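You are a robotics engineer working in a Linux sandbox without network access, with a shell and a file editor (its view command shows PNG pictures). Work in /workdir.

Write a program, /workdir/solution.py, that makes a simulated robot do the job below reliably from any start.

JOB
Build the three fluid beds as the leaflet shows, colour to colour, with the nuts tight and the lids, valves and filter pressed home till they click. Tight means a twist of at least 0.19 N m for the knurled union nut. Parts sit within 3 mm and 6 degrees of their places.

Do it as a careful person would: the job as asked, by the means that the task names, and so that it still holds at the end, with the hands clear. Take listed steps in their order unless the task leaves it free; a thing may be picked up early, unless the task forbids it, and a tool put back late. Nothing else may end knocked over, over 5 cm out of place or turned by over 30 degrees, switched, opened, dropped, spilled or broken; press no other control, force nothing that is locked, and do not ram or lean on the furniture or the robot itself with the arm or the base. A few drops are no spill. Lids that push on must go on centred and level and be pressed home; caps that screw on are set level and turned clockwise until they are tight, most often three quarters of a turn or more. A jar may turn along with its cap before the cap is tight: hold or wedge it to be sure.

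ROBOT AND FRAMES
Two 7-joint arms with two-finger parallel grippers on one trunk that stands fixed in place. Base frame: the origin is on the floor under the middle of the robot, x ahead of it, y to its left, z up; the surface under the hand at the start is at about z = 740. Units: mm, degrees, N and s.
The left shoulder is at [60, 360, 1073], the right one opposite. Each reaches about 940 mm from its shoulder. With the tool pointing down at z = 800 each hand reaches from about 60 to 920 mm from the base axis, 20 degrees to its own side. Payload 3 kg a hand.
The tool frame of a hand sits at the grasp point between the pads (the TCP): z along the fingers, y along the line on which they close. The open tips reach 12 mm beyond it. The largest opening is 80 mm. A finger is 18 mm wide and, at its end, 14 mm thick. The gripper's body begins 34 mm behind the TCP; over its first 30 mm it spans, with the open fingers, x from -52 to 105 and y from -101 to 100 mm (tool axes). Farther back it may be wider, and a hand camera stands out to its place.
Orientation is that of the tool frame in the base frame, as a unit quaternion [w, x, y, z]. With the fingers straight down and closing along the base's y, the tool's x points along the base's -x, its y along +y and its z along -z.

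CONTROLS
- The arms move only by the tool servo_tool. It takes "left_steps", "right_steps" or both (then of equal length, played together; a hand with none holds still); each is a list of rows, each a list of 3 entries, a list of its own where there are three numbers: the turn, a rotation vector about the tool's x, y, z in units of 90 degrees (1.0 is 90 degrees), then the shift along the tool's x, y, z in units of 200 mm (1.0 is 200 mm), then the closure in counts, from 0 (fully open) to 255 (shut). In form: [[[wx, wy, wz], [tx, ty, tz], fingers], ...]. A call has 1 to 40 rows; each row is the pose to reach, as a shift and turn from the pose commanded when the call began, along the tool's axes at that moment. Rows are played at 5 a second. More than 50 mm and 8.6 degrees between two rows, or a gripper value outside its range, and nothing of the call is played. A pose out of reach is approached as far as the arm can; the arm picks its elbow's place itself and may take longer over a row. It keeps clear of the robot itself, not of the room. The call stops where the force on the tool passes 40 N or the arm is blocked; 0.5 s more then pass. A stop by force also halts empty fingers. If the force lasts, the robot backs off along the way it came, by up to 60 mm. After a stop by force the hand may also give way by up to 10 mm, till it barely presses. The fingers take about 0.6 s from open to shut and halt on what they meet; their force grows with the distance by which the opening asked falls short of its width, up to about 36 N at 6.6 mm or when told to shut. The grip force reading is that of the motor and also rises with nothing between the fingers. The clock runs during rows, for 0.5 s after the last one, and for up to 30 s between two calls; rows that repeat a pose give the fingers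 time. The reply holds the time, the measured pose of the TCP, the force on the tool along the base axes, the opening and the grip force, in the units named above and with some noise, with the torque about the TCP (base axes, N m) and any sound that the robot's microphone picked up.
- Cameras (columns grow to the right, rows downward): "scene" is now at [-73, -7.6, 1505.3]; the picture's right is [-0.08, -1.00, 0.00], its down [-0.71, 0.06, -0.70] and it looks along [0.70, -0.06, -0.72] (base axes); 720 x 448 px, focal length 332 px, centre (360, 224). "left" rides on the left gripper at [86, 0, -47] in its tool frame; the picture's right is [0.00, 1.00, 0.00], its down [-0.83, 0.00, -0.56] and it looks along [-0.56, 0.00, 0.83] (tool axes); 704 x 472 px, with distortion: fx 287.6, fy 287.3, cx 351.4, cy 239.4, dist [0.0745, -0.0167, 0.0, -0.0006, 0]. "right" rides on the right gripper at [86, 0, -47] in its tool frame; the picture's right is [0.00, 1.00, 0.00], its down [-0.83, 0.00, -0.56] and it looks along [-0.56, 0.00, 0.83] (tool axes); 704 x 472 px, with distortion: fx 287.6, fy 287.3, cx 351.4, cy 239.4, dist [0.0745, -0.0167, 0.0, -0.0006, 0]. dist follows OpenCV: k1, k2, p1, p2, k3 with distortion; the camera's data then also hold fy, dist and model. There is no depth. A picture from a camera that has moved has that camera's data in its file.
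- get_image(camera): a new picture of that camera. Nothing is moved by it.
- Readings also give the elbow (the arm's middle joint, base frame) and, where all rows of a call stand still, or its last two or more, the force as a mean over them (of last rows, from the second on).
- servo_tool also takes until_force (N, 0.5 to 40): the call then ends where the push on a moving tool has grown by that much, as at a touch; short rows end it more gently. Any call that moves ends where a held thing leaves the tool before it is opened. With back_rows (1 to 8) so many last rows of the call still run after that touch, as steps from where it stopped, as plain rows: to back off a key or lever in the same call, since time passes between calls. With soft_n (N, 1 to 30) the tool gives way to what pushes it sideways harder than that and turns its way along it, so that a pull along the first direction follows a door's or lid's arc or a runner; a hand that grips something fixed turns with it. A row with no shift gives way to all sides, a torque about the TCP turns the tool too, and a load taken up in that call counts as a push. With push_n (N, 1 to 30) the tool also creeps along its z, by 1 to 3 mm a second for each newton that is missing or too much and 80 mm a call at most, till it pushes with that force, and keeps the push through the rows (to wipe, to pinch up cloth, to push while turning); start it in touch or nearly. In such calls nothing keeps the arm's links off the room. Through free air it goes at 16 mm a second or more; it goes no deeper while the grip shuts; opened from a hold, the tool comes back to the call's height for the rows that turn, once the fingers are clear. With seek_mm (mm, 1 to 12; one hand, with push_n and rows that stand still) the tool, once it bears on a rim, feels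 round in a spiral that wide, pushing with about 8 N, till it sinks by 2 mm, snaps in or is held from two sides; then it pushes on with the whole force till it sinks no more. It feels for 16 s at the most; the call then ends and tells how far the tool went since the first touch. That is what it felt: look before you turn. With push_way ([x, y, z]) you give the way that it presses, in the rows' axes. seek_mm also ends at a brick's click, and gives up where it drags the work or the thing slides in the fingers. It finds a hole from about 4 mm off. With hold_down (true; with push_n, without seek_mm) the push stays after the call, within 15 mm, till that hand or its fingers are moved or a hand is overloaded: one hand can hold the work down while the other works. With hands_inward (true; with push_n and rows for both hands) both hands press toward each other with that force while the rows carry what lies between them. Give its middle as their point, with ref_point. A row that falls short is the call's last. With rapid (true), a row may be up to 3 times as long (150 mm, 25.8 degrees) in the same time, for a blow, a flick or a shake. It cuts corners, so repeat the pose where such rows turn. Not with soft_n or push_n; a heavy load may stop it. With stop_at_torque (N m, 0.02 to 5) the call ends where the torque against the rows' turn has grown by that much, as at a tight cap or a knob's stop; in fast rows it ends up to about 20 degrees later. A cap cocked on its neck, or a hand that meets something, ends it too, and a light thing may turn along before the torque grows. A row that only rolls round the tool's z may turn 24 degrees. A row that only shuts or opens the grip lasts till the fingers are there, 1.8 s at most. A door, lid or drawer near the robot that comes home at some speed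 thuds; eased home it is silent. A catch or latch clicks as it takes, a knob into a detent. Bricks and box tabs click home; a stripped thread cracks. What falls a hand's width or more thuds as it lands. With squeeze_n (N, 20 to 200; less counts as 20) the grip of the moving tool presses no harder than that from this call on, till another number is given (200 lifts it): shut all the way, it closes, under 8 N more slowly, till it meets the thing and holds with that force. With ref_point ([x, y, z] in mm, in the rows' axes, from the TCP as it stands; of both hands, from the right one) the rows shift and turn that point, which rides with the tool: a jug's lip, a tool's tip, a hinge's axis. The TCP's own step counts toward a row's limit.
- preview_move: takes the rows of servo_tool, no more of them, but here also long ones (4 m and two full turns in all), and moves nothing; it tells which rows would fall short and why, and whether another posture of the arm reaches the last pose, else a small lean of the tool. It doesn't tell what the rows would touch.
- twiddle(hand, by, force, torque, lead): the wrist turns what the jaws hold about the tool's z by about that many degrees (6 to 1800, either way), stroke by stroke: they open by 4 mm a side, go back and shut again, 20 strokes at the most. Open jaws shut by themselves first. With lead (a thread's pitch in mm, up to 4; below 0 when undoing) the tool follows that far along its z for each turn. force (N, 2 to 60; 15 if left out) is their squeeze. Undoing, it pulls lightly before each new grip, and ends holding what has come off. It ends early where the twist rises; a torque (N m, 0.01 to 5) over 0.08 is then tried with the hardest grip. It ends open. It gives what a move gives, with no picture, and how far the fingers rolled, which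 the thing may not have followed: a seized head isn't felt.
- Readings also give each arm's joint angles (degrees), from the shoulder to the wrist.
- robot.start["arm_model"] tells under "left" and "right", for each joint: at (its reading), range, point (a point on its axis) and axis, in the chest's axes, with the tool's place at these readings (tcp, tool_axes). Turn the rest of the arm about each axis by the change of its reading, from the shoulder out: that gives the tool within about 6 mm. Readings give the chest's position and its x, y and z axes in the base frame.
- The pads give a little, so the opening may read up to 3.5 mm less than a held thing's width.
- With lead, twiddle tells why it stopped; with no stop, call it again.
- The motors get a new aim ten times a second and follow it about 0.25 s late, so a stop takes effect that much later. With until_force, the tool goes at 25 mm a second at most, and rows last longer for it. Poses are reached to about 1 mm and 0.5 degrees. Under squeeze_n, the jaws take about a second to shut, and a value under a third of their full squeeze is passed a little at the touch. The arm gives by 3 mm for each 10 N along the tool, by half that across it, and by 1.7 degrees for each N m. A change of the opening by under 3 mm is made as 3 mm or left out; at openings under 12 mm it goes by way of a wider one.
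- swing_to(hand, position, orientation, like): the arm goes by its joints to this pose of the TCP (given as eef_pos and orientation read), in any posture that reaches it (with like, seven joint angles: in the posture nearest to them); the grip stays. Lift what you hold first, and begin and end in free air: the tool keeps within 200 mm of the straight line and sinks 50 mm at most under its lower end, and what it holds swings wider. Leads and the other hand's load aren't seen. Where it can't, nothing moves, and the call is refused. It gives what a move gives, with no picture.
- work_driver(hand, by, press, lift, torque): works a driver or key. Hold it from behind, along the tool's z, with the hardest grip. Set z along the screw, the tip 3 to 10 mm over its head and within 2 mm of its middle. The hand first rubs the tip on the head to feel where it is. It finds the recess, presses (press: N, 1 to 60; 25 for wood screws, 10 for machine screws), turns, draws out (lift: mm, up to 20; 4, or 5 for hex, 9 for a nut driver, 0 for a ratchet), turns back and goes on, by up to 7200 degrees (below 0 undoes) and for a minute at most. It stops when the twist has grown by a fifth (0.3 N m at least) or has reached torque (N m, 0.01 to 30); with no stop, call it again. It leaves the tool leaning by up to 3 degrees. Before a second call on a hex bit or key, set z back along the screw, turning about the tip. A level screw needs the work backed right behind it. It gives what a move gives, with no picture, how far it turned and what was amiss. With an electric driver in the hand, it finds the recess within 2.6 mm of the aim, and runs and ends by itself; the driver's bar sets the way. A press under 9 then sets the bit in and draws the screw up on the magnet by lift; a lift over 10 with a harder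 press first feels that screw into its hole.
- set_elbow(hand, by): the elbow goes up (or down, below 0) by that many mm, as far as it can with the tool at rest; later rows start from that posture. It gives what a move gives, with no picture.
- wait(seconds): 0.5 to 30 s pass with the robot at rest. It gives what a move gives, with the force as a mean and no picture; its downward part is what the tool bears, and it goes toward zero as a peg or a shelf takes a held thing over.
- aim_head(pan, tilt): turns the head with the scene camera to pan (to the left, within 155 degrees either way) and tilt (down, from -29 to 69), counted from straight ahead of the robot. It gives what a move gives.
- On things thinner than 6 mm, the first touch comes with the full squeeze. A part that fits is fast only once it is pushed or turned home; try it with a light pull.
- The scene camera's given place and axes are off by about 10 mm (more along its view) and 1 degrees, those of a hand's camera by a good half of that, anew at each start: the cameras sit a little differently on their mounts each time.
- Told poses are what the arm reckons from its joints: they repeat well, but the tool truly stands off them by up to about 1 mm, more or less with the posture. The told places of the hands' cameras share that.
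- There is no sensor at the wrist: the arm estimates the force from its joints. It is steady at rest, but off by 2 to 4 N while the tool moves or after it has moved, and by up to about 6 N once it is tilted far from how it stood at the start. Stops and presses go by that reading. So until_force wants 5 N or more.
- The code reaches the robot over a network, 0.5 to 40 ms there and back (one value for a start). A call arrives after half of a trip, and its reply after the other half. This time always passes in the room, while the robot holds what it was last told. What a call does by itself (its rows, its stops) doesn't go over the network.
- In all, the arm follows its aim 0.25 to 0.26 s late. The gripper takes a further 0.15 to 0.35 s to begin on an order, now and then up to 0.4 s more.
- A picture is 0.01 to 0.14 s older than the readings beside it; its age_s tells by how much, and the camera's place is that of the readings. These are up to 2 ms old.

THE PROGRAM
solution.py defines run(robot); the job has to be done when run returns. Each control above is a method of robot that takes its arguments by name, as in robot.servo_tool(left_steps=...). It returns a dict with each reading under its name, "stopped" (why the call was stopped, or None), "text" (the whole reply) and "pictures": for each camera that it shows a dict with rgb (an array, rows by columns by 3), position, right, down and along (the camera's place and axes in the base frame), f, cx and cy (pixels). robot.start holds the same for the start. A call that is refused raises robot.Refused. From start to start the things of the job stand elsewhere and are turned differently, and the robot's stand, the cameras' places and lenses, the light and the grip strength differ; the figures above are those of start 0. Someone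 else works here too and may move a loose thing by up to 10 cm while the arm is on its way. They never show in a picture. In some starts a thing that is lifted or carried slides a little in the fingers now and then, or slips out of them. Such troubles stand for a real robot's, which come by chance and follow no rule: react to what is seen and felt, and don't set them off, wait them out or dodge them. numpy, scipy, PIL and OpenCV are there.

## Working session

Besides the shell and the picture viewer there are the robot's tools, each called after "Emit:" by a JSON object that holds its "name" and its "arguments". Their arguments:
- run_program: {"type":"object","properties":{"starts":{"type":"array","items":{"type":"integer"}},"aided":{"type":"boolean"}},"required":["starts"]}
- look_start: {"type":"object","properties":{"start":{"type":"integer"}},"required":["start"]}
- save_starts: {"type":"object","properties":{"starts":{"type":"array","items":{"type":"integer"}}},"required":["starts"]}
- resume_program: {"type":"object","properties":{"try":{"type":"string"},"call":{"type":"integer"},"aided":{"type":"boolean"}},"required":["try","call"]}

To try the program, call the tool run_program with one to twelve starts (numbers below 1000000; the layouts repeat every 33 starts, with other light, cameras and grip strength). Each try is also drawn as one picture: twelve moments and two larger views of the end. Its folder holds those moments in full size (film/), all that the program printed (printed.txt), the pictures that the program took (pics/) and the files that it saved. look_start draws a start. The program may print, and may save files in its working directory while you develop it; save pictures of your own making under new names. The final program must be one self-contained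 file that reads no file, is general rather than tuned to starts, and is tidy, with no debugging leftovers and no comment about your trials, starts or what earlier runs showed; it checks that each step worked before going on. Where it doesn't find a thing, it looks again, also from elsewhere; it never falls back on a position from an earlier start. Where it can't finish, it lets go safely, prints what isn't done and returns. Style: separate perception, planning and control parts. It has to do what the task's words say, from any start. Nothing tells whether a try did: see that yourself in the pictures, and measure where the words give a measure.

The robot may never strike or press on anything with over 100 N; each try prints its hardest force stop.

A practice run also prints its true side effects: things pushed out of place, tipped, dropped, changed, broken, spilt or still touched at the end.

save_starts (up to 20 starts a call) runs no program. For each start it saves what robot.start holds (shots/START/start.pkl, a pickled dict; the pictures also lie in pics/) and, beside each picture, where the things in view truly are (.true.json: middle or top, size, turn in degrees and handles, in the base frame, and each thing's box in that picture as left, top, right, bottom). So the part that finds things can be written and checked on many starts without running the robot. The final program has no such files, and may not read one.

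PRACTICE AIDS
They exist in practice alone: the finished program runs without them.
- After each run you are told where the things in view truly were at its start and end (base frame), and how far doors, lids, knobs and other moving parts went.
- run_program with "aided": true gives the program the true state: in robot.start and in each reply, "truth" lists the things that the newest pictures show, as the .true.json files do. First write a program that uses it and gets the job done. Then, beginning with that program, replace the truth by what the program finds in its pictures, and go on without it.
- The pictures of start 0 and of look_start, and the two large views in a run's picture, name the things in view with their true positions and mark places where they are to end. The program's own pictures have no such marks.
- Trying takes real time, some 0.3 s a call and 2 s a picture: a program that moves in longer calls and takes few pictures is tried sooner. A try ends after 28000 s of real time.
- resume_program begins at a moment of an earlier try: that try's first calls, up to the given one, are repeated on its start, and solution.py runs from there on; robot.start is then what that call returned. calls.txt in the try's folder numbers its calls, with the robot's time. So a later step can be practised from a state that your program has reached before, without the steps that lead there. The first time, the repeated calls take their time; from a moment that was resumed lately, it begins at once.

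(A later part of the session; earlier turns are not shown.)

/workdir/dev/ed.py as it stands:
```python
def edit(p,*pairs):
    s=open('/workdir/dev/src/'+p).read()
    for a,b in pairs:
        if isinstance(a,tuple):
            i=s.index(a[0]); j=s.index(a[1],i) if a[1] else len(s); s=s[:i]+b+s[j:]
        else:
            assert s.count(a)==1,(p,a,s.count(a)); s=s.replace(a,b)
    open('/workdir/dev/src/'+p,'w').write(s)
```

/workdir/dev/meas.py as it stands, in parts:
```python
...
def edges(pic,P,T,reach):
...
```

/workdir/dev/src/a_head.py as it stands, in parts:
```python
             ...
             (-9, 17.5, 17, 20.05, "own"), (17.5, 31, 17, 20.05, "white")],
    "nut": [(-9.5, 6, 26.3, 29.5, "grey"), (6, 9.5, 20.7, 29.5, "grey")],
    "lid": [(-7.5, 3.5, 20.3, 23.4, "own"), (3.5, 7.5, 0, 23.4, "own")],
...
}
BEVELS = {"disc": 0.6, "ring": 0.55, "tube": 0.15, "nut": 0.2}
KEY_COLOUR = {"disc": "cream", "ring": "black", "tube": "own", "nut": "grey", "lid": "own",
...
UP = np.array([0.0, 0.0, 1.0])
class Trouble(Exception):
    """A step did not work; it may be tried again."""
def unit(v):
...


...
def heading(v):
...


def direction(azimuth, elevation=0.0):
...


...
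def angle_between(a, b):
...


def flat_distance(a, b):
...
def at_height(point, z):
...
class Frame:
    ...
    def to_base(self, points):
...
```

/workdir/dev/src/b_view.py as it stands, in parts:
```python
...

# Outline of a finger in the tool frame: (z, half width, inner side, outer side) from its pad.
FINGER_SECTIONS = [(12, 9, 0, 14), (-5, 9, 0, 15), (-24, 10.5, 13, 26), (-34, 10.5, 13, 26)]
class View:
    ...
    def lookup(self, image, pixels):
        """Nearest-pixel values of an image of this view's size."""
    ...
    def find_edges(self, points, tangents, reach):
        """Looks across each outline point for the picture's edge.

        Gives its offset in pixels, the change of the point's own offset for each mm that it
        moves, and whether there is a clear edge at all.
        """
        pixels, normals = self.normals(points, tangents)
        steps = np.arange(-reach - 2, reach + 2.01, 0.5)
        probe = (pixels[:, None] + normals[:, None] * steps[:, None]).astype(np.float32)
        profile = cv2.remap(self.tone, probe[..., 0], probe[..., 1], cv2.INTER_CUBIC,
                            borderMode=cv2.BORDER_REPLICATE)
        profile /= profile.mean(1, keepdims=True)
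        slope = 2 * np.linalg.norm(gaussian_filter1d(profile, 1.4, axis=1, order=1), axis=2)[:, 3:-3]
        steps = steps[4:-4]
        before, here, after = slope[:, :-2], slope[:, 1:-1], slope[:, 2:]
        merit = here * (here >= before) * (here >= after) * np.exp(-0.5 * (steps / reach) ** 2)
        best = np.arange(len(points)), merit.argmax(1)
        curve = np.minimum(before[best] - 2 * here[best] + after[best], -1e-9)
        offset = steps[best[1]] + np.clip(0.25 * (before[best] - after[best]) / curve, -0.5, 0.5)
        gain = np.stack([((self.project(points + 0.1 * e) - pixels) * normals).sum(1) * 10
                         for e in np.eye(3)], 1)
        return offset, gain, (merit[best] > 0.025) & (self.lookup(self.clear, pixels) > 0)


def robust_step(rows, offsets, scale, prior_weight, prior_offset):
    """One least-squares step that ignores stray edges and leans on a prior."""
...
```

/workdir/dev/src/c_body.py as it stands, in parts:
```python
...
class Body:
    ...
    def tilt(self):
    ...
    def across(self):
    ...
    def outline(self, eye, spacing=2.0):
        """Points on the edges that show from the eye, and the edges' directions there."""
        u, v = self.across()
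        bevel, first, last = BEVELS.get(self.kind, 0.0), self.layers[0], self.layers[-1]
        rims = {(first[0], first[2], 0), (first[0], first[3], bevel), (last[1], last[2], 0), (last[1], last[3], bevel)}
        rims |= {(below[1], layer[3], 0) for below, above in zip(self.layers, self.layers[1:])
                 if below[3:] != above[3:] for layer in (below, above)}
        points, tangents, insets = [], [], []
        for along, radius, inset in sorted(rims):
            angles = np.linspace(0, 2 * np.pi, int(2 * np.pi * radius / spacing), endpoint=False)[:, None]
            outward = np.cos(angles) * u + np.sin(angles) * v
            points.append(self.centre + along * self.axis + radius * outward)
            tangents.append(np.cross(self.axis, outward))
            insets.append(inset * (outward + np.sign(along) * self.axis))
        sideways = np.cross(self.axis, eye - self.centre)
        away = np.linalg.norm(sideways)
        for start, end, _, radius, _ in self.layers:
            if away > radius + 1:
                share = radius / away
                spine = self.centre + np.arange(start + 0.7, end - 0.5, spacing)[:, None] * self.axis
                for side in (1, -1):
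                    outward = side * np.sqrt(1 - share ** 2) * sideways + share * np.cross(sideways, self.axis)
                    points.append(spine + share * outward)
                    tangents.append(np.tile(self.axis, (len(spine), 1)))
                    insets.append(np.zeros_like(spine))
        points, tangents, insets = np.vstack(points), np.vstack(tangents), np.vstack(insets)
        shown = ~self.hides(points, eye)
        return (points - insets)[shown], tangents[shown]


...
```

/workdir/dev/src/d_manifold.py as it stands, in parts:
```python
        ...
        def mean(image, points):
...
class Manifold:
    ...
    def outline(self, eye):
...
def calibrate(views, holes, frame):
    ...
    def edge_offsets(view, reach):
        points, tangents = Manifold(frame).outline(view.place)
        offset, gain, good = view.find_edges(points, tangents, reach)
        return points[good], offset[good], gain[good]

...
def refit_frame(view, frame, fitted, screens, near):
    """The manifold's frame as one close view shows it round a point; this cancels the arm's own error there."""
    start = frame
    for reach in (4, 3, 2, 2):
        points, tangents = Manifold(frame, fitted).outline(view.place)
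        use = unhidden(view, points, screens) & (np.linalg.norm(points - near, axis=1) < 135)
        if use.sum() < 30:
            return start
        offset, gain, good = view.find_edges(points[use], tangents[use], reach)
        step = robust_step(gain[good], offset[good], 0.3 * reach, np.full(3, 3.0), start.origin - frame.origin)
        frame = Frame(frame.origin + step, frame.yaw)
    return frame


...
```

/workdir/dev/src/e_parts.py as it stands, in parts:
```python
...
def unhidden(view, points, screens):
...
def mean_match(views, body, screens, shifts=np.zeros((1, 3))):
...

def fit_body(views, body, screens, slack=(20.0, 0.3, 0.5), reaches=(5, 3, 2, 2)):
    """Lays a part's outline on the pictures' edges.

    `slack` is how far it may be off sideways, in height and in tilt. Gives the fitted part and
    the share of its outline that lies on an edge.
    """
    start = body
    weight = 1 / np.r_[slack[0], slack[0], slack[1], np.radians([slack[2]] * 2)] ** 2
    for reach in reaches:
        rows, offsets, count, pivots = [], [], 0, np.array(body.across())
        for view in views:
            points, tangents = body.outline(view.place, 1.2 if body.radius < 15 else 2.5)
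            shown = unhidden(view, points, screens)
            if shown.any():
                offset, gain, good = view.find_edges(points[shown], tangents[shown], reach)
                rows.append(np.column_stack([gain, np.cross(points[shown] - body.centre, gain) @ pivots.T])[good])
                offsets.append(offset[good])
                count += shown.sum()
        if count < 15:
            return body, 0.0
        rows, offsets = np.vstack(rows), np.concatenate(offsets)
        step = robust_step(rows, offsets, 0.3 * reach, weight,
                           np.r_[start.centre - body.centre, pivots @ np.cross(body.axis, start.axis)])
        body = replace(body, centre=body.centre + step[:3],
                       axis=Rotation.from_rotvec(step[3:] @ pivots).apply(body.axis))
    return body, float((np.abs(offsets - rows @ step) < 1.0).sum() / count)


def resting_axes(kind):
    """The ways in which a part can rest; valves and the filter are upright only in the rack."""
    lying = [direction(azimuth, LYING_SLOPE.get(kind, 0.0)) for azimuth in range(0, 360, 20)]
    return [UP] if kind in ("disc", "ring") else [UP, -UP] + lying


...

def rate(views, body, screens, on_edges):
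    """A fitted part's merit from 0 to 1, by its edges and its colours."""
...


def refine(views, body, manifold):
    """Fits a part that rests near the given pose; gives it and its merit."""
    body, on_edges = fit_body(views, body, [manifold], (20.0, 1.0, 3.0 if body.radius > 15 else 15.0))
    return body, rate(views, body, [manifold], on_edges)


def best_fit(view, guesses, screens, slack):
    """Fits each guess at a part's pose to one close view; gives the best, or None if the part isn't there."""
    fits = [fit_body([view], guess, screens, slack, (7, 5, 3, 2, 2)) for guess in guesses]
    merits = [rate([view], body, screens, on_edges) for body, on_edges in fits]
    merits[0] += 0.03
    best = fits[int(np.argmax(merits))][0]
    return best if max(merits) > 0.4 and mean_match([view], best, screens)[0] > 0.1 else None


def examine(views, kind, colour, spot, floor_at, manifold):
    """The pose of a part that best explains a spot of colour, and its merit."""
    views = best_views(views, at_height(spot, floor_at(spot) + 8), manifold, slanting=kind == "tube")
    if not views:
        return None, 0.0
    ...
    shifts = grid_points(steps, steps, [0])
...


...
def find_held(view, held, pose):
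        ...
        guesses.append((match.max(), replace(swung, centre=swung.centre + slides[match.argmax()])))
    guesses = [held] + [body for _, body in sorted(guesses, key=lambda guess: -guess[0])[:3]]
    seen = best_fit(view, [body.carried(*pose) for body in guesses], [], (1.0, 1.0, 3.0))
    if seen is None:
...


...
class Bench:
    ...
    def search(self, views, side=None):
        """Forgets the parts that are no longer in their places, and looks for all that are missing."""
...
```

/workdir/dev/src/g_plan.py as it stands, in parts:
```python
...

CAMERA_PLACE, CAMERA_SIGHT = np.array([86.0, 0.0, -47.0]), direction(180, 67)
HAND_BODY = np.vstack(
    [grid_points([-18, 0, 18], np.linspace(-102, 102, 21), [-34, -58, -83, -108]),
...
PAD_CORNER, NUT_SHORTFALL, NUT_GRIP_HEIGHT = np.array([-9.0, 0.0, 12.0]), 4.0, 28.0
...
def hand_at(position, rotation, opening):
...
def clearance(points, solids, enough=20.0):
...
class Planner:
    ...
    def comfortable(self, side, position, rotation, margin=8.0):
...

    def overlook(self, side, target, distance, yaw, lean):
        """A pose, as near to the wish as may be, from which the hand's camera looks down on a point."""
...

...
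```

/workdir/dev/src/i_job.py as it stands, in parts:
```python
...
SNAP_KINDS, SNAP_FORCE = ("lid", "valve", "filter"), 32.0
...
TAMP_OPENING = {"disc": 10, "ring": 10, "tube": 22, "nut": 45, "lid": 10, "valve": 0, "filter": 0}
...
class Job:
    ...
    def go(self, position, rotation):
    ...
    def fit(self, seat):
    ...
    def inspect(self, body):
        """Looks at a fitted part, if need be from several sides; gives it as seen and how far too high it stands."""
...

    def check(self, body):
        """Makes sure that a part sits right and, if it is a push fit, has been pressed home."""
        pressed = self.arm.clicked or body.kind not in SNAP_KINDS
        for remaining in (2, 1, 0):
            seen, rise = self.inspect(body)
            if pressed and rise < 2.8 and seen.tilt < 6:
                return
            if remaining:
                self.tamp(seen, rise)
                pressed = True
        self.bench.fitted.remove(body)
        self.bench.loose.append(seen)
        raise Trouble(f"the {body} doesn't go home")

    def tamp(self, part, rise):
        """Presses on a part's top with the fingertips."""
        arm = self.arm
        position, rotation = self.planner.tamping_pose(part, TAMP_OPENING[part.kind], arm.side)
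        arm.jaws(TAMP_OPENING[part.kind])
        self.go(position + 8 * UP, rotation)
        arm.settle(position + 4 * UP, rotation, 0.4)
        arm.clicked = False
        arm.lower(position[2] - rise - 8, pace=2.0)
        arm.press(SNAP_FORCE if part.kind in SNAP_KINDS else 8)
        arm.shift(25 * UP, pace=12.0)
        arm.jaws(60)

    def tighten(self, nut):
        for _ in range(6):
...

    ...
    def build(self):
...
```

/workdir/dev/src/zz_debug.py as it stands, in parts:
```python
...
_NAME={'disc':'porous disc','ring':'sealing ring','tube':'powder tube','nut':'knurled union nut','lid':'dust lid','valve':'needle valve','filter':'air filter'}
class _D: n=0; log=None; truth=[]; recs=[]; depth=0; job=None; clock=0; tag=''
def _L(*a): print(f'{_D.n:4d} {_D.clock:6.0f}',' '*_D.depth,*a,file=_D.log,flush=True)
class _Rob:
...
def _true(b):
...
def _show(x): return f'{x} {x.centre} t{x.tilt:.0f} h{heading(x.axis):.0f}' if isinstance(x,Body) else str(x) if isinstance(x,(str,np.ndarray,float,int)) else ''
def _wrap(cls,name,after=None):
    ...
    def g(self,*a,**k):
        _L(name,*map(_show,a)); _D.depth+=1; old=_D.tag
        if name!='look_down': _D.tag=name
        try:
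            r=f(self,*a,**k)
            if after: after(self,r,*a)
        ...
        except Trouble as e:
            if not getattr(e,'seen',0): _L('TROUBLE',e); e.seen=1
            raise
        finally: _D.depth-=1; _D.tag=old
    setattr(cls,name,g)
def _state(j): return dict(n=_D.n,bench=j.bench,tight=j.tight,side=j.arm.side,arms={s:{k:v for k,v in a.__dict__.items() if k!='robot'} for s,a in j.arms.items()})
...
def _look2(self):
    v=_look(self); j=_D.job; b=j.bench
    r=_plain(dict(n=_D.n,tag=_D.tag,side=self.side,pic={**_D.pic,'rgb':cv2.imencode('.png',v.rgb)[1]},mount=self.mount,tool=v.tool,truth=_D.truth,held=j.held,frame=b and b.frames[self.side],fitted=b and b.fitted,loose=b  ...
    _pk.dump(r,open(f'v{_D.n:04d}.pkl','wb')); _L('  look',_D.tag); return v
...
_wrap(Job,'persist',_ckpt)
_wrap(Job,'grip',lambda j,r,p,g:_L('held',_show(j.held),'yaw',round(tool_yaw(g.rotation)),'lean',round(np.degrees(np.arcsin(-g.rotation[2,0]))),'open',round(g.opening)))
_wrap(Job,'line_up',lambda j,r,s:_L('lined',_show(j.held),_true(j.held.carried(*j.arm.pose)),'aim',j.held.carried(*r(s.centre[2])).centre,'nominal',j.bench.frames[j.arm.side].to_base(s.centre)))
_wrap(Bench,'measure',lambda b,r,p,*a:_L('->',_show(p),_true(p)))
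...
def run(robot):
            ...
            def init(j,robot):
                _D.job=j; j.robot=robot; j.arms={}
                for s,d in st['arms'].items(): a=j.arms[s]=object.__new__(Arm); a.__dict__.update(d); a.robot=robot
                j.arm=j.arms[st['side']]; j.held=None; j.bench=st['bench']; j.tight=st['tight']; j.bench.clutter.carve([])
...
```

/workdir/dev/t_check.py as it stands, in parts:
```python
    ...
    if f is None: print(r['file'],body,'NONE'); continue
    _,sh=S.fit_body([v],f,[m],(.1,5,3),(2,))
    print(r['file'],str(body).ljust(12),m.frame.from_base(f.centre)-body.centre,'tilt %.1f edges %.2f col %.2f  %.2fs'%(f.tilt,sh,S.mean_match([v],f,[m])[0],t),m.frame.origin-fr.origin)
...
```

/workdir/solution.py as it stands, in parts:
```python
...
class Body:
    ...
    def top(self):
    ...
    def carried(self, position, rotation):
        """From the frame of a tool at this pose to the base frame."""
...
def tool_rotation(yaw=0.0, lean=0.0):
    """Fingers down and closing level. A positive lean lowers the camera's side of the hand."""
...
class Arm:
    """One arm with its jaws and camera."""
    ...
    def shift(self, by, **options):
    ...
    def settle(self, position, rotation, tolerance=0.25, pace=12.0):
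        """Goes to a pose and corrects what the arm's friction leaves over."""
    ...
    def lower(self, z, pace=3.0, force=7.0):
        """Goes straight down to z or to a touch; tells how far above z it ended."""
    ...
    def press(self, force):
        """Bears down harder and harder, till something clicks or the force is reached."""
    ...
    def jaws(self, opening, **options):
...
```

View /tmp/m.png

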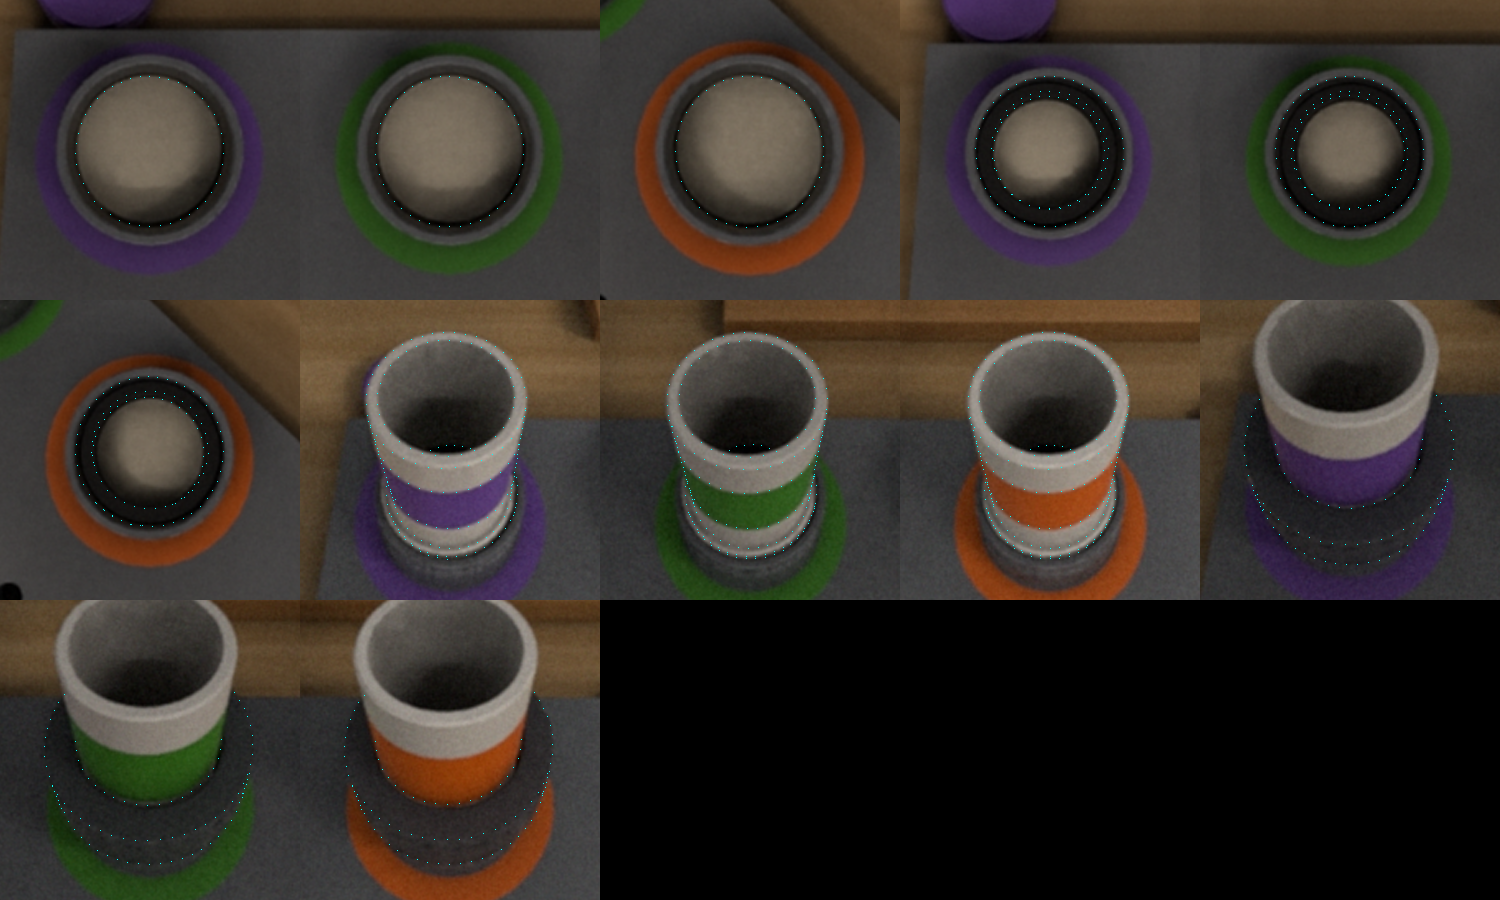

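```bash
cd /workdir/dev; python - <<'EOF'
from ed import edit
edit('b_view.py',
 ('moves, and whether there is a clear edge at all.','moves, and how clear the edge is, from 0 (there is none) to 1.'),
 ('return offset, gain, (merit[best] > 0.025) & (self.lookup(self.clear, pixels) > 0)','return offset, gain, np.minimum(merit[best] / 0.2, 1) * (merit[best] > 0.025) * self.lookup(self.clear, pixels)'))
edit('d_manifold.py',
 ('''        offset, gain, good = view.find_edges(points, tangents, reach)
        return points[good], offset[good], gain[good]''','''        offset, gain, clarity = view.find_edges(points, tangents, reach)
        return points[clarity > 0], offset[clarity > 0], gain[clarity > 0]'''),
 ('''        offset, gain, good = view.find_edges(points[use], tangents[use], reach)
''','''        offset, gain, clarity = view.find_edges(points[use], tangents[use], reach)
        good = clarity > 0
'''))
edit('e_parts.py',
 (('def fit_body(','def resting_axes('),'''def fit_body(views, body, screens, slack, reaches=(5, 3, 2, 2)):
    """Lays a part's outline on the pictures' edges.

    `slack` is how far it may be off sideways, in height and in tilt. Gives the fitted part, and for
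    each point of its outline that shows, the clarity of the nearest edge and its distance in pixels.
    """
    start = body
    weight = 1 / np.r_[slack[0], slack[0], slack[1], np.radians([slack[2]] * 2)] ** 2
    for reach in reaches:
        found, pivots = [np.zeros((0, 7))], np.array(body.across())
        for view in views:
            points, tangents = body.outline(view.place, 1.2 if body.radius < 15 else 2.5)
            shown = unhidden(view, points, screens)
            if shown.any():
                offset, gain, clarity = view.find_edges(points[shown], tangents[shown], reach)
                tilting = np.cross(points[shown] - body.centre, gain) @ pivots.T
                found.append(np.column_stack([gain, tilting, offset, clarity]))
        rows, (offsets, clarity) = np.vstack(found)[:, :5], np.vstack(found).T[5:]
        if len(rows) < 15:
            return body, np.zeros(1), np.zeros(1)
        trust = np.sqrt(clarity)
        step = robust_step(rows * trust[:, None], offsets * trust, 0.3 * reach * (trust + 1e-6), weight,
                           np.r_[start.centre - body.centre, pivots @ np.cross(body.axis, start.axis)])
        body = replace(body, centre=body.centre + step[:3],
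                       axis=Rotation.from_rotvec(step[3:] @ pivots).apply(body.axis))
    return body, clarity, np.abs(offsets - rows @ step)


'''),
 (('def rate(','def examine('),'''def refine(views, body, manifold):
    """Fits a part that rests near the given pose; gives it and its merit from 0 to 1."""
    body, clarity, misses = fit_body(views, body, [manifold], (20.0, 1.0, 3.0 if body.radius > 15 else 15.0))
    on_edges = np.mean((clarity > 0) & (misses < 1))
    return body, float(np.sqrt(on_edges * max(mean_match(views, body, [manifold])[0], 0.25 * on_edges)))


def best_fit(view, guesses, screens, slack):
    """Fits guesses at a part's pose to one close view, in favour of the first; None if the part isn't there."""
    fits = []
    for guess in guesses:
        body, clarity, misses = fit_body([view], guess, screens, slack, (8, 6, 4, 3, 2, 2))
        match = mean_match([view], body, screens)[0]
        if match > 0.1 and np.mean((clarity > 0) & (misses < 1)) > 0.35:
            fits.append((np.mean(clarity * np.exp(-misses ** 2)) * match * (1.12 if guess is guesses[0] else 1), body))
    return max(fits, key=lambda fit: fit[0], default=(0, None))[1]


'''),
 ('''    guesses = [held] + [body for _, body in sorted(guesses, key=lambda guess: -guess[0])[:3]]
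''','''    sight = unit(held.centre - CAMERA_PLACE)
    guesses = [held] + [replace(body, centre=body.centre + depth * sight) for depth in (-4, 0, 4)
                        for _, body in sorted(guesses, key=lambda guess: -guess[0])[:3]]
'''))
edit('g_plan.py',('CAMERA_PLACE, CAMERA_SIGHT = np.array([86.0, 0.0, -47.0]), direction(180, 67)\n',''))
edit('b_view.py',('# Outline of a finger','''# A hand camera's place in the tool frame, and a line of sight that is well clear of the fingers.
CAMERA_PLACE, CAMERA_SIGHT = np.array([86.0, 0.0, -47.0]), direction(180, 67)
# Outline of a finger'''))
EOF
sed -i 's/_,sh=S.fit_body(\[v\],f,\[m\],(.1,5,3),(2,))/_,cl,ms=S.fit_body([v],f,[m],(.1,5,3),(2,)); sh=np.mean((cl>0)\&(ms<1))/' t_check.py
sed -i 's/f,sh=S.fit_body(\(.*\))$/f,cl,ms=S.fit_body(\1); sh=np.mean((cl>0)\&(ms<1))/' t_dims.py t_held.py
python t_check.py '01[45]_start6'
```

```text
014_start6/v0083.pkl disc         [-0.02 -0.01  0.03] tilt 1.4 edges 0.77 col 0.70  0.12s [ 0.12 -0.03 -0.03]
014_start6/v0107.pkl disc         [-0.05 -0.02  0.57] tilt 2.0 edges 0.84 col 0.71  0.12s [0.1  0.25 0.02]
014_start6/v0133.pkl disc         [ 0.03  0.03 -1.63] tilt 0.8 edges 0.73 col 0.69  0.12s [0.   0.1  0.09]
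014_start6/v0154.pkl ring         [-0.02 -0.    7.62] tilt 1.0 edges 0.65 col 0.71  0.13s [0.13 0.14 0.  ]
014_start6/v0179.pkl ring         [-0.06  0.01  7.69] tilt 1.3 edges 0.64 col 0.71  0.13s [ 0.11  0.08 -0.06]
014_start6/v0206.pkl ring         [0.04 0.   7.4 ] tilt 5.2 edges 0.68 col 0.73  0.13s [-0.05 -0.06 -0.  ]
015_start6/v0233.pkl purple tube  [-0.01  0.14 -0.34] tilt 1.7 edges 0.69 col 0.66  0.16s [-0.2  -0.13  0.  ]
015_start6/v0257.pkl green tube   [-0.03  0.23 -0.76] tilt 1.0 edges 0.78 col 0.69  0.18s [ 0.05  0.16 -0.26]
015_start6/v0279.pkl orange tube  [-0.04  0.2  -0.77] tilt 0.7 edges 0.78 col 0.71  0.20s [0.36 0.09 0.02]
015_start6/v0303.pkl nut          [ 0.01  0.01 -0.79] tilt 1.3 edges 0.68 col 0.47  0.16s [-0.11  0.14  0.15]
015_start6/v0327.pkl nut          [-0.    0.02 -0.08] tilt 1.6 edges 0.72 col 0.48  0.17s [0.12 0.05 0.14]
015_start6/v0355.pkl nut          [-0.01  0.02  0.25] tilt 2.0 edges 0.73 col 0.42  0.18s [0.27 0.08 0.04]
014_start6/v0074.pkl disc         [-0.18  0.8  -0.46] [ 0.42  0.   -0.  ] 0.15s 3.5/2 2.6/1 1.8/1 2.6/1
014_start6/v0098.pkl disc         [-0.17  0.66 -0.58] [ 0.28  0.   -0.  ] 0.17s 3.3/2 2.6/1 1.5/0 2.6/1
014_start6/v0122.pkl disc         [ 2.72  0.29 -3.77] [-1.55  0.    0.03] 0.14s 1.3/1 1.5/1 2.5/2 1.6/1
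014_start6/v0147.pkl ring         [-0.26  0.68 -0.71] [0.28 0.   0.  ] 0.16s 0.8/1 1.4/0 1.7/0 1.2/0
014_start6/v0169.pkl ring         [-0.32  0.59 -0.64] [ 0.34  0.   -0.  ] 0.16s 0.8/1 4.7/2 1.7/0 1.1/0
014_start6/v0195.pkl ring         [-0.5   0.61 -0.36] [0.2 0.  0. ] 0.16s 1.0/1 2.7/5 1.1/1 0.7/0
015_start6/v0222.pkl purple tube  [ 0.42  0.99 -0.01] [ 0.21  0.   -0.  ] 0.22s 1.9/1 1.8/1 0.4/0 2.0/1
015_start6/v0246.pkl green tube   [ 0.47  0.93 -0.  ] [0.19 0.   0.  ] 0.23s 0.4/0 2.1/1 0.5/0 0.4/0
015_start6/v0271.pkl orange tube  [ 0.64  0.98 -0.22] [0.26 0.   0.  ] 0.23s 0.6/1 0.8/0 0.7/1 0.6/1
015_start6/v0292.pkl nut          [ 0.31  0.63 -0.22] [0.44 0.   0.  ] 0.20s 0.6/1 0.5/1 0.4/1 0.4/1
015_start6/v0316.pkl nut          [-0.22  0.6  -0.25] [ 0.33 -0.    0.  ] 0.18s 0.3/1 0.5/1 0.4/1 0.5/1
015_start6/v0344.pkl nut          [-0.33  0.88 -0.09] [ 0.48 -0.    0.  ] 0.17s 0.6/1 0.5/1 0.4/1 0.4/1
```

```bash
cd /workdir/dev; python - <<'EOF'
from ed import edit
edit('c_body.py',
 ('''            insets.append(inset * (outward + np.sign(along) * self.axis))
''','''            sight = eye - points[-1]
            steep = np.abs(sight @ self.axis) > np.abs((sight * outward).sum(1))
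            insets.append(inset * np.where(steep[:, None], np.sign(along) * self.axis, outward))
'''))
edit('a_head.py',('BEVELS = {"disc": 0.6, "ring": 0.55, "tube": 0.15, "nut": 0.2}','BEVELS = {"disc": 1.2, "ring": 1.2, "tube": 0.6, "nut": 0.6}'))
EOF
python t_dims.py '01[45]_start6' disc "BEVELS['disc']=1.0" "SHAPES['disc']=[(-5,5,0,22.5,'cream')]" "BEVELS['disc']=1.3" ; python t_dims.py '01[45]_start6' ring "BEVELS['ring']=1.2" "SHAPES['ring']=[(-4,4,17.0,22.3,'black')]" "BEVELS['ring']=1.5"; python t_dims.py '01[45]_start6' tube "" ;python t_dims.py '01[45]_start6' nut "" 
```

```text
BEVELS['disc']=1.0
[[-0.36  0.89 -1.04 -0.27  0.98  0.  ]
 [-0.38  0.67 -1.16 -0.42  1.    0.  ]
 [ 0.05  0.34 -1.6  -0.48  0.95  0.  ]
 [-1.62  0.    0.48  1.1   0.9   1.  ]
 [-0.16 -0.03 -0.49  0.36  0.9   1.  ]
 [-0.16  0.12 -0.75  0.45  0.96  1.  ]]
SHAPES['disc']=[(-5,5,0,22.5,'cream')]
[[-1.1   0.89 -0.51 -0.24  0.98  0.  ]
 [-1.18  0.68 -0.59 -0.32  1.    0.  ]
 [-0.73  0.34 -1.04 -0.41  0.95  0.  ]
 [-2.13  0.06  1.09  0.81  0.92  1.  ]
 [-1.01 -0.05  0.49  0.36  0.89  1.  ]
 [-0.97  0.09  0.18  0.4   0.95  1.  ]]
BEVELS['disc']=1.3
[[-0.52  0.9  -0.94 -0.01  0.98  0.  ]
 [-0.4   0.68 -1.16 -0.28  1.    0.  ]
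 [-0.15  0.34 -1.46 -0.14  0.98  0.  ]
 [-1.65  0.11  0.31  0.49  0.92  1.  ]
 [-0.81 -0.06  0.02  0.26  0.9   1.  ]
 [-0.68  0.1  -0.37  0.19  0.96  1.  ]]
BEVELS['ring']=1.2
[[-0.36  0.72 -1.53  0.45  0.85  0.  ]
 [-0.83  0.6  -1.13  0.87  0.81  0.  ]
 [-1.84  0.65 -0.07  0.92  0.77  0.  ]
 [ 0.21  0.35 -2.07  0.49  0.88  1.  ]
 [-0.45 -0.3  -1.74  0.66  0.91  1.  ]
 [-0.46  0.03 -1.41  0.63  0.95  1.  ]]
SHAPES['ring']=[(-4,4,17.0,22.3,'black')]
[[-0.44  0.85 -1.45  0.76  0.78  0.  ]
 [-0.91  0.62 -1.05  1.22  0.81  0.  ]
 [-1.68  0.66 -0.16  1.16  0.81  0.  ]
 [ 0.61  0.36 -2.53  0.64  0.89  1.  ]
 [-0.03 -0.29 -2.25  0.71  0.92  1.  ]
 [-0.09  0.03 -1.83  0.84  0.97  1.  ]]
BEVELS['ring']=1.5
[[ 0.64  0.71 -2.26  0.84  0.85  0.  ]
 [ 0.34  0.64 -1.97  1.04  0.8   0.  ]
 [-0.61  0.61 -0.95  1.05  0.77  0.  ]
 [ 0.85  0.36 -2.84  1.13  0.83  1.  ]
 [ 0.21 -0.28 -2.55  1.36  0.83  1.  ]
 [ 0.2   0.03 -2.19  1.24  0.91  1.  ]]

[[ 0.72  0.96 -0.08  0.1   0.7   0.  ]
 [ 0.79  0.94 -0.06  0.03  0.68  0.  ]
 [ 1.38  1.02 -0.56  0.74  0.69  0.  ]
 [-0.19 -0.01  0.3   0.04  0.87  1.  ]
 [-0.13  0.08  0.23 -0.02  0.85  1.  ]
 [ 0.23  0.02  0.21 -0.03  0.81  1.  ]]

[[ 0.65  0.6  -0.53  1.44  0.76  0.  ]
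 [-0.39  0.78 -0.49  1.36  0.72  0.  ]
 [-0.49  1.01 -0.27  1.6   0.74  0.  ]
 [-0.09  0.24 -0.26  1.64  0.8   1.  ]
 [-0.03  0.03 -0.14  1.81  0.83  1.  ]
 [-0.13  0.14 -0.34  1.72  0.83  1.  ]]
```

```bash
cd /workdir/dev; python - <<'EOF'
from ed import edit
edit('a_head.py',('"ring": 1.2, "tube"','"ring": 1.3, "tube"'),('(-9.5, 6, 26.3, 29.5,','(-9.5, 6, 25.8, 29.5,'))
edit('g_plan.py',
 ('    def overlook(self','''    def tamping_pose(self, part, opening, side):
        """The tool's pose with its fingertips on a part's top, one of them on its high side."""
        solids = [s for s in self.solids(side) if not (isinstance(s, Body) and flat_distance(s.centre, part.centre) < 9)]
        across = heading(part.axis) + 90 if part.tilt > 4 else 0.0
        for lean, spin in product((0, 15, 25), (0, 180, 30, -30, 150, -150, 60, -60, 90, -90)):
            rotation = tool_rotation(across + spin, lean)
            position = at_height(part.centre, part.top) - rotation @ (PAD_CORNER if lean else [0, 0, 12])
            if clearance(hand_at(position - 5 * UP, rotation, opening), solids) > 4 and self.comfortable(side, position, rotation):
                return position, rotation
        raise Trouble(f"the {part} can't be pressed")

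    def overlook(self'''))
edit('i_job.py',
 (('    def check(self','    def tighten'),'''    def check(self, body):
        """Makes sure that a part sits right and, if it is a push fit, has been pressed home."""
        for _ in range(3):
            seen, rise = self.inspect(body)
            if rise < 2.8 and seen.tilt < 6 and (self.arm.clicked or body.kind not in SNAP_KINDS):
                return
            if self.tamp(seen) < self.bench.frames[self.arm.side].origin[2] + body.top + 1.5:
                return
        self.bench.fitted.remove(body)
        self.bench.loose.append(seen)
        raise Trouble(f"the {body} doesn't go home")

    def tamp(self, part):
        """Presses on a part with the fingertips; gives the height at which they then feel its top."""
        arm, opening = self.arm, TAMP_OPENING[part.kind]
        position, rotation = self.planner.tamping_pose(part, opening, arm.side)
        arm.jaws(opening)
        self.go(position + 10 * UP, rotation)
        arm.settle(position + 5 * UP, rotation, 0.4)
        arm.clicked = False
        arm.lower(position[2] - 25, pace=1.5)
        arm.press(SNAP_FORCE if part.kind in SNAP_KINDS else 7)
        felt = hand_at(*arm.pose, opening)[:, 2].min()
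        arm.shift(35 * UP, pace=12.0)
        arm.jaws(60)
        return felt

'''))
edit('zz_debug.py',
 ("            _D.n+=1\n","            _D.n+=1\n            if _tm.time()-_D.t0>_CAP*60: raise SystemError('time cap')\n"),
 ("clock=0; tag=''","clock=0; tag=''; t0=_tm.time(); troubles=0; subject=None; strokes=0"),
 ("if not getattr(e,'seen',0): _L('TROUBLE',e); e.seen=1\n","if not getattr(e,'seen',0):\n                _L('TROUBLE',e); e.seen=1; _D.troubles+=1\n                if _D.troubles>_MAXT: raise SystemError('too many troubles')\n"),
 ("        if name!='look_down': _D.tag=name\n","        _D.tag=name\n        if name in('inspect','take'): _D.subject=a[0]\n"),
 ("held=j.held,","held=j.held,subject=_D.subject,"),
 ("_wrap(Job,'line_up',lambda j,r,s:_L('lined',_show(j.held),_true(j.held.carried(*j.arm.pose)),'aim',j.held.carried(*r(s.centre[2])).centre,'nominal',j.bench.frames[j.arm.side].to_base(s.centre)))",
  """_wrap(Job,'line_up',lambda j,r,s:_L('lined aim',j.held.carried(*r[:2]).centre,'nominal',j.bench.frames[j.arm.side].to_base(s.centre),'depth %.1f'%r[2]))
_fh=find_held
def find_held(v,h,pose):
    r=_fh(v,h,pose); _L('inhand',h,h.centre,'->',*((r.centre,'swing %.1f'%angle_between(h.axis,r.axis),'tilt %.1f'%r.carried(*pose).tilt,_true(r.carried(*pose))) if r else ('NONE',_true(h.carried(*pose))))); return r
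_wrap(Job,'inspect',lambda j,r,b:_L('seen',_show(r[0]),'rise %.1f'%r[1],_true(r[0])))
_tw=Arm.twist
def _tw2(self,arc,ax,lim):
    r=_tw(self,arc,ax,lim); _D.strokes+=1; t=''
    if _PEEK and _D.strokes%_PEEK==0:
        self.robot.get_image(camera=self.side); c=[t for t in _D.truth if t['name']==_NAME['nut'] and flat_distance(t['centre'],ax)<20]
        t=c and (c[0]['centre'],c[0]['yaw'],c[0]['tilt'])
    _L('twist %.2f'%r,t); return r
Arm.twist=_tw2"""),
 ("_L('held',_show(j.held),'yaw'","_L('held',_show(j.held),g.side,'yaw'"))
EOF
cat > build.sh <<'EOF'
#!/bin/bash
# build.sh -> final solution.py ; build.sh dbg [RESUME=abs.pkl] [UNTIL=kind] [CAP=minutes] [MAXT=troubles] [PEEK=strokes] [EXTRA=file] -> with logging
cd /workdir/dev
python - "$@" <<'PY'
import sys
a=sys.argv[1:]
s='\n\n\n'.join(open(f'src/{f}.py').read().strip('\n') for f in open('order.txt').read().split())+'\n'
if a:
    o=dict(RESUME=None,UNTIL=None,CAP=50,MAXT=8,PEEK=0,EXTRA=None)
    for x in a[1:]:
        k,v=x.split('='); assert k in o; o[k]=int(v) if v.isdigit() else v
    s+='\n'+''.join(f'_{k}={v!r}\n' for k,v in o.items())+open('src/zz_debug.py').read()
    if o['EXTRA']: s+=open(o['EXTRA']).read()
compile(s,'solution.py','exec'); open('/workdir/solution.py','w').write(s); print(s.count('\n'),'lines')
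PY
EOF
python t_check.py '01[45]_start6' | tail -12; python -m pyflakes --version; ./build.sh dbg RESUME=/workdir/runs/015_start6/ck355.pkl CAP=30 MAXT=3 PEEK=4; cat t_plan.py | head -50
```

```text
014_start6/v0074.pkl disc         [-0.15  0.87 -0.53] [ 0.06  0.   -0.  ] 0.15s 0.6/0 1.2/1 1.0/0 1.3/0
014_start6/v0098.pkl disc         [-0.18  0.65 -0.57] [ 0.02  0.   -0.  ] 0.15s 0.6/0 0.8/0 1.0/1 1.5/1
014_start6/v0122.pkl disc         [-0.07  0.33 -0.7 ] [ 0.08  0.   -0.  ] 0.15s 1.9/1 0.9/0 1.2/0 1.2/0
014_start6/v0147.pkl ring         [-0.19  0.7  -0.76] [0.22 0.   0.  ] 0.15s 0.8/0 3.8/1 1.5/0 1.1/0
014_start6/v0169.pkl ring         [-0.3   0.58 -0.65] [ 0.3  0.  -0. ] 0.15s 0.8/0 2.0/4 0.8/1 0.7/1
014_start6/v0195.pkl ring         [-0.55  0.6  -0.3 ] [0.21 0.   0.  ] 0.14s 1.6/1 2.2/4 1.0/1 0.7/1
015_start6/v0222.pkl purple tube  [ 0.32  0.93 -0.02] [ 0.03  0.   -0.  ] 0.22s 2.1/1 2.0/1 0.3/0 2.1/1
015_start6/v0246.pkl green tube   [ 0.37  0.94 -0.02] [0. 0. 0.] 0.22s 0.3/0 2.2/1 0.8/0 0.3/0
015_start6/v0271.pkl orange tube  [ 0.66  1.02 -0.27] [0.24 0.   0.  ] 0.20s 0.9/0 0.8/0 0.7/0 0.8/1
015_start6/v0292.pkl nut          [ 0.3   0.62 -0.2 ] [0.41 0.   0.  ] 0.16s 0.5/1 0.5/1 0.4/1 0.4/1
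015_start6/v0316.pkl nut          [-0.09  0.75 -0.29] [0.33 0.   0.  ] 0.16s 0.4/1 0.6/0 0.6/0 0.6/0
015_start6/v0344.pkl nut          [-0.17  1.04 -0.15] [ 0.41 -0.    0.  ] 0.18s 0.4/1 0.6/1 0.2/1 0.3/1
2084 lines
from load import *
S=source()
start=pickle.load(open('../shots/0/start.pkl','rb')); RE={s:S.Reach(start,s) for s in('left','right')}
def lean(R): return round(np.degrees(np.arcsin(-R[2,0])))
def aside(P,B,part,log,depth=0):
    g=P.moving_grasp(part,RE)
    if g is None:
        b=P.blocker(part)
        if b is None or depth>2: raise S.Trouble(f'cannot take {part} {part.centre}')
        log.append('blk'); aside(P,B,b,log,depth+1); return
    B.loose.remove(part); p,R=P.put_down_pose(g.held,S.resting_elevation(part),g.side,part.centre)
    P.route(g.side,(g.position+[0,0,25],g.rotation),(p+[0,0,25],R),g.width,g.held)
    q=g.held.carried(p,R); B.loose.append(q); log.append(f'[{part.kind} {g.side[0]} l{lean(g.rotation)} w{g.width:.0f} c{g.cost:.0f}>{q.centre[0]:.0f},{q.centre[1]:.0f}]')
for n in map(int,sys.argv[1:]):
    B=pickle.load(open(f'/tmp/bench{n}.pkl','rb')); P=S.Planner(B,RE); log=[]; t0=time.time()
    try:
      for seat in B.seats:
        if seat.kind=='tube' and not any(f.kind=='tube' for f in B.fitted):
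            while (h:=P.hemmed_in()): log.append('hem'); aside(P,B,h,log)
        if seat.kind=='lid' and not any(f.kind=='lid' for f in B.fitted):
            for nut in [f for f in B.fitted if f.kind=='nut']:
                while (st:=P.nut_strokes(nut,B.loose)).first-st.last<10:
                    st=P.nut_strokes(nut,[]); b=P.nearest_loose(np.vstack([S.hand_at(*p,68) for p in st.arc(st.first,st.last)])); log.append('nb'); aside(P,B,b,log)
                log.append(f'N{st.side[0]}{st.lean}:{st.first:.0f}..{st.last:.0f}')
        for k in range(4):
            parts=sorted([p for p in B.loose if (p.kind,p.colour)==(seat.kind,seat.colour)],key=lambda p:-p.centre[1])
            g=P.fitting_grasp(parts[0],seat,RE)
            if g: break
            aside(P,B,parts[0],log)
        B.loose.remove(parts[0]); y=P.fitting_yaw(g.held,seat,g.side)
        r=P.route(g.side,(g.position+[0,0,25],g.rotation),S.holding_pose(g.held,B.frames[g.side].to_base(S.at_height(seat.centre,S.HEIGHTS[seat.kind][1]+15)),y),g.width,g.held)
        B.fitted.append(seat); log.append(f'{seat.kind[0]}{g.side[0]}'+(f'{S.tool_yaw(g.rotation):.0f}/{y:.0f}' if seat.kind in('valve','filter') else '')+'*'*(len(r)>3))
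    except S.Trouble as e: log.append(str(e))
    print(n,round(time.time()-t0),' '.join(log))
python3.13: No module named pyflakes
```

Emit:
{"name": "resume_program", "arguments": {"try": "015_start6", "call": 355, "aided": true}}

```text
start 6: the program ran to its end; ended at 525 s after 0 calls; force stops 1, the hardest at 40 N; side effects: none; picture: runs/016_start6/film.png
truly, at the start (base frame, mm): porous disc middle [515.0, 97.0, 745.0], turned -138.0 degrees; sealing ring middle [411.0, 113.0, 744.0], turned -13.0 degrees; powder tube middle [761.0, -228.0, 771.0], turned -17.0 degrees; porous disc middle [641.0, 466.0, 745.0], turned -92.0 degrees; sealing ring middle [840.0, 324.0, 744.0], turned 10.0 degrees; powder tube middle [559.0, -237.0, 771.0], turned -170.0 degrees; porous disc middle [477.0, 345.0, 745.0], turned 178.0 degrees; sealing ring middle [723.0, 246.0, 744.0], turned -3.0 degrees; powder tube middle [469.0, -101.0, 771.0], turned 1.0 degrees; knurled union nut middle [468.0, -375.0, 749.0], turned 138.0 degrees; dust lid middle [695.0, 150.0, 747.0], turned 42.0 degrees; needle valve middle [365.0, 46.0, 748.0], turned -152.0 degrees; knurled union nut middle [448.0, -16.0, 749.0], turned 47.0 degrees; dust lid middle [602.0, 309.0, 747.0], turned -67.0 degrees; needle valve middle [680.0, -146.0, 748.0], turned 175.0 degrees; knurled union nut middle [764.0, -398.0, 749.0], turned -138.0 degrees
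truly, at the end (base frame, mm): porous disc middle [628.0, -60.0, 776.0], turned -123.0 degrees; sealing ring middle [628.0, -60.0, 785.0], turned 47.0 degrees; powder tube middle [627.0, 131.0, 820.0], turned -48.0 degrees; porous disc middle [627.0, 130.0, 776.0], turned -75.0 degrees; sealing ring middle [627.0, 130.0, 785.0], turned 40.0 degrees; powder tube middle [628.0, 35.0, 820.0], turned 160.0 degrees; porous disc middle [627.0, 35.0, 776.0], turned -166.0 degrees; sealing ring middle [627.0, 34.0, 785.0], turned 24.0 degrees; powder tube middle [627.0, -60.0, 820.0], turned -59.0 degrees; knurled union nut middle [627.0, 35.0, 801.0], turned 171.0 degrees; dust lid middle [695.0, 150.0, 747.0], turned 42.0 degrees; needle valve middle [365.0, 46.0, 748.0], turned -152.0 degrees; knurled union nut middle [627.0, 130.0, 801.0], turned 32.0 degrees; dust lid middle [602.0, 309.0, 747.0], turned -67.0 degrees; needle valve middle [680.0, -146.0, 748.0], turned 175.0 degrees; knurled union nut middle [627.0, -60.0, 801.0], turned -104.0 degrees
n build
    self.build_step(kind)
    ~~~~~~~~~~~~~~~^^^^^^
  File "solution.py", line 1936, in build_step
    self.persist(self.tighten, nut)
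    ~~~~~~~~~~~~^^^^^^^^^^^^^^^^^^^
  File "solution.py", line 2008, in g
    r=f(self,*a,**k)
  File "solution.py", line 1916, in persist
    self.empty_hand()
    ~~~~~~~~~~~~~~~^^
  File "solution.py", line 1907, in empty_hand
    if self.arm.dropped or self.arm.width < 6:
       ^^^^^^^^^^^^^^^^
AttributeError: 'Arm' object has no attribute 'dropped'

real 1 cpu 1
```

```bash
cd /workdir/dev; python - <<'EOF'
from ed import edit
edit('zz_debug.py',("a.__dict__.update(d); a.robot=robot","a.__dict__.update({'dropped':False,**d}); a.robot=robot"))
EOF
./build.sh dbg RESUME=/workdir/runs/015_start6/ck355.pkl CAP=30 MAXT=3 PEEK=4
cat > lint.py <<'EOF'
# crude undefined-name / unused-name / long-line check of the final build
import ast,builtins,symtable,re
s='\n\n\n'.join(open(f'/workdir/dev/src/{f}.py').read().strip('\n') for f in open('/workdir/dev/order.txt').read().split())+'\n'
top=symtable.symtable(s,'s','exec'); G={x.get_name() for x in top.get_symbols() if x.is_assigned() or x.is_imported() or x.is_namespace()}
def walk(t):
    for x in t.get_symbols():
        if x.is_global() and x.get_name() not in G and not hasattr(builtins,x.get_name()): print('undefined',t.get_name(),x.get_name())
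        if t.get_type()=='function' and x.is_local() and not x.is_referenced() and x.get_name() not in('_','self','.0') and not any(x.get_name() in [y.get_name() for y in c.get_symbols()] for c in t.get_children()): print('unused local',t.get_name(),x.get_name())
    for c in t.get_children(): walk(c)
walk(top); T=ast.parse(s)
names={n.name for n in ast.walk(T) if isinstance(n,(ast.FunctionDef,ast.ClassDef))}|G
for n in sorted(names):
    if len(re.findall(r'\b'+n+r'\b',s))<2 and n not in('run','__str__'): print('unused',n)
defs=names|{n.attr for n in ast.walk(T) if isinstance(n,ast.Attribute) and isinstance(n.ctx,ast.Store)}|{n.id for n in ast.walk(T) if isinstance(n,ast.Name) and isinstance(n.ctx,ast.Store)}
for n in ast.walk(T):
    if isinstance(n,ast.Attribute) and n.attr not in defs and re.search(r'(self|arm|bench|planner|plan|part|body|seat|held|view|grasp)$',ast.unparse(n.value)): print('attr?',n.lineno,ast.unparse(n))
print('long lines',[i+1 for i,l in enumerate(s.split('\n')) if len(l)>120])
EOF
python lint.py
```

```text
2084 lines
undefined top self
unused local rim_points outward
unused local distance radial
unused local plan_seats home
unused local _mask_fingers width
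unused local _mask_fingers side
unused local _mask_fingers z
unused local _mask_fingers half
unused local _mask_fingers inner
unused local _mask_fingers outer
unused local lambda l
unused local lambda l
unused local lambda l
unused local lambda l
unused local lambda l
unused local lambda l
unused local plate_border share
unused local best_frame score
unused local best_frame ys
unused local spot_manifold y0
unused local spot_manifold y1
unused local score origins
unused local score rotation
unused local distance points
unused local collar_colours pixels
unused local find_parts taken
unused local lambda view
unused local find_held sight
unused local find_seated place
unused local _empty points
unused local arc shift
unused local arc sink
unused local solids but
unused local fitting_yaw centre
unused local fitting_grasp solids
unused local moving_grasp solids
unused local moving_grasp room
unused local moving_grasp leans
unused local resting_place kinds
unused local nearest_loose but
unused local route front
unused local look_from_high target
unused local look_from_high distance
unused local look_from_high yaw
unused local look_from_high lean
unused local find_missing near
long lines [1117, 1354, 1387, 1392, 1696, 1782, 1824]
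```

```bash
cd /workdir/dev; sed -i '/unused local/d' lint.py; sed -i "s/x.get_name() not in G and/x.get_name() not in G|{'self'} and/" lint.py; python lint.py
```

```text
long lines [1117, 1354, 1387, 1392, 1696, 1782, 1824]
```

Emit:
{"name": "resume_program", "arguments": {"try": "015_start6", "call": 355, "aided": true}}

```text
start 6: the program ran to its end; ended at 1259 s after 465 calls; force stops 1, the hardest at 40 N; side effects: none; picture: runs/017_start6/film.png
truly, at the start (base frame, mm): porous disc middle [515.0, 97.0, 745.0], turned -138.0 degrees; sealing ring middle [411.0, 113.0, 744.0], turned -13.0 degrees; powder tube middle [761.0, -228.0, 771.0], turned -17.0 degrees; porous disc middle [641.0, 466.0, 745.0], turned -92.0 degrees; sealing ring middle [840.0, 324.0, 744.0], turned 10.0 degrees; powder tube middle [559.0, -237.0, 771.0], turned -170.0 degrees; porous disc middle [477.0, 345.0, 745.0], turned 178.0 degrees; sealing ring middle [723.0, 246.0, 744.0], turned -3.0 degrees; powder tube middle [469.0, -101.0, 771.0], turned 1.0 degrees; knurled union nut middle [468.0, -375.0, 749.0], turned 138.0 degrees; dust lid middle [695.0, 150.0, 747.0], turned 42.0 degrees; needle valve middle [365.0, 46.0, 748.0], turned -152.0 degrees; knurled union nut middle [448.0, -16.0, 749.0], turned 47.0 degrees; dust lid middle [602.0, 309.0, 747.0], turned -67.0 degrees; needle valve middle [680.0, -146.0, 748.0], turned 175.0 degrees; knurled union nut middle [764.0, -398.0, 749.0], turned -138.0 degrees
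truly, at the end (base frame, mm): powder tube middle [627.0, 131.0, 820.0], turned -48.0 degrees; powder tube middle [628.0, 35.0, 820.0], turned 160.0 degrees; powder tube middle [627.0, -60.0, 820.0], turned -59.0 degrees; knurled union nut middle [627.0, 35.0, 792.0], turned 172.0 degrees; dust lid middle [695.0, 150.0, 747.0], turned 42.0 degrees; needle valve middle [365.0, 46.0, 748.0], turned -152.0 degrees; knurled union nut middle [627.0, 130.0, 792.0], turned 32.0 degrees; dust lid middle [602.0, 309.0, 747.0], turned -67.0 degrees; needle valve middle [680.0, -146.0, 748.0], turned 175.0 degrees; knurled union nut middle [627.0, -60.0, 801.0], turned -104.0 degrees; dust lid middle [761.0, 363.0, 747.0], turned -59.0 degrees; needle valve middle [856.0, -265.0, 748.0], turned 83.0 degrees; valve holder middle [760.0, -53.0, 749.0], turned -90.0 degrees; fluid bed leaflet middle [939.0, 15.0, 873.0], turned -87.0 degrees
Trying again: the right arm was stopped: out of reach.
Trying again: the right arm was stopped: out of reach.
Trying again: the right arm was stopped: out of reach.
   self.build_step(kind)
    ~~~~~~~~~~~~~~~^^^^^^
  File "solution.py", line 1936, in build_step
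    self.persist(self.tighten, nut)
    ~~~~~~~~~~~~^^^^^^^^^^^^^^^^^^^
  File "solution.py", line 2008, in g
    r=f(self,*a,**k)
  File "solution.py", line 1918, in persist
    return step(*arguments)
  File "solution.py", line 2014, in g
    if _D.troubles>_MAXT: raise SystemError('too many troubles')
                          ^^^^^^^^^^^^^^^^^^^^^^^^^^^^^^^^^^^^^^
SystemError: too many troubles

real 567 cpu 5
```

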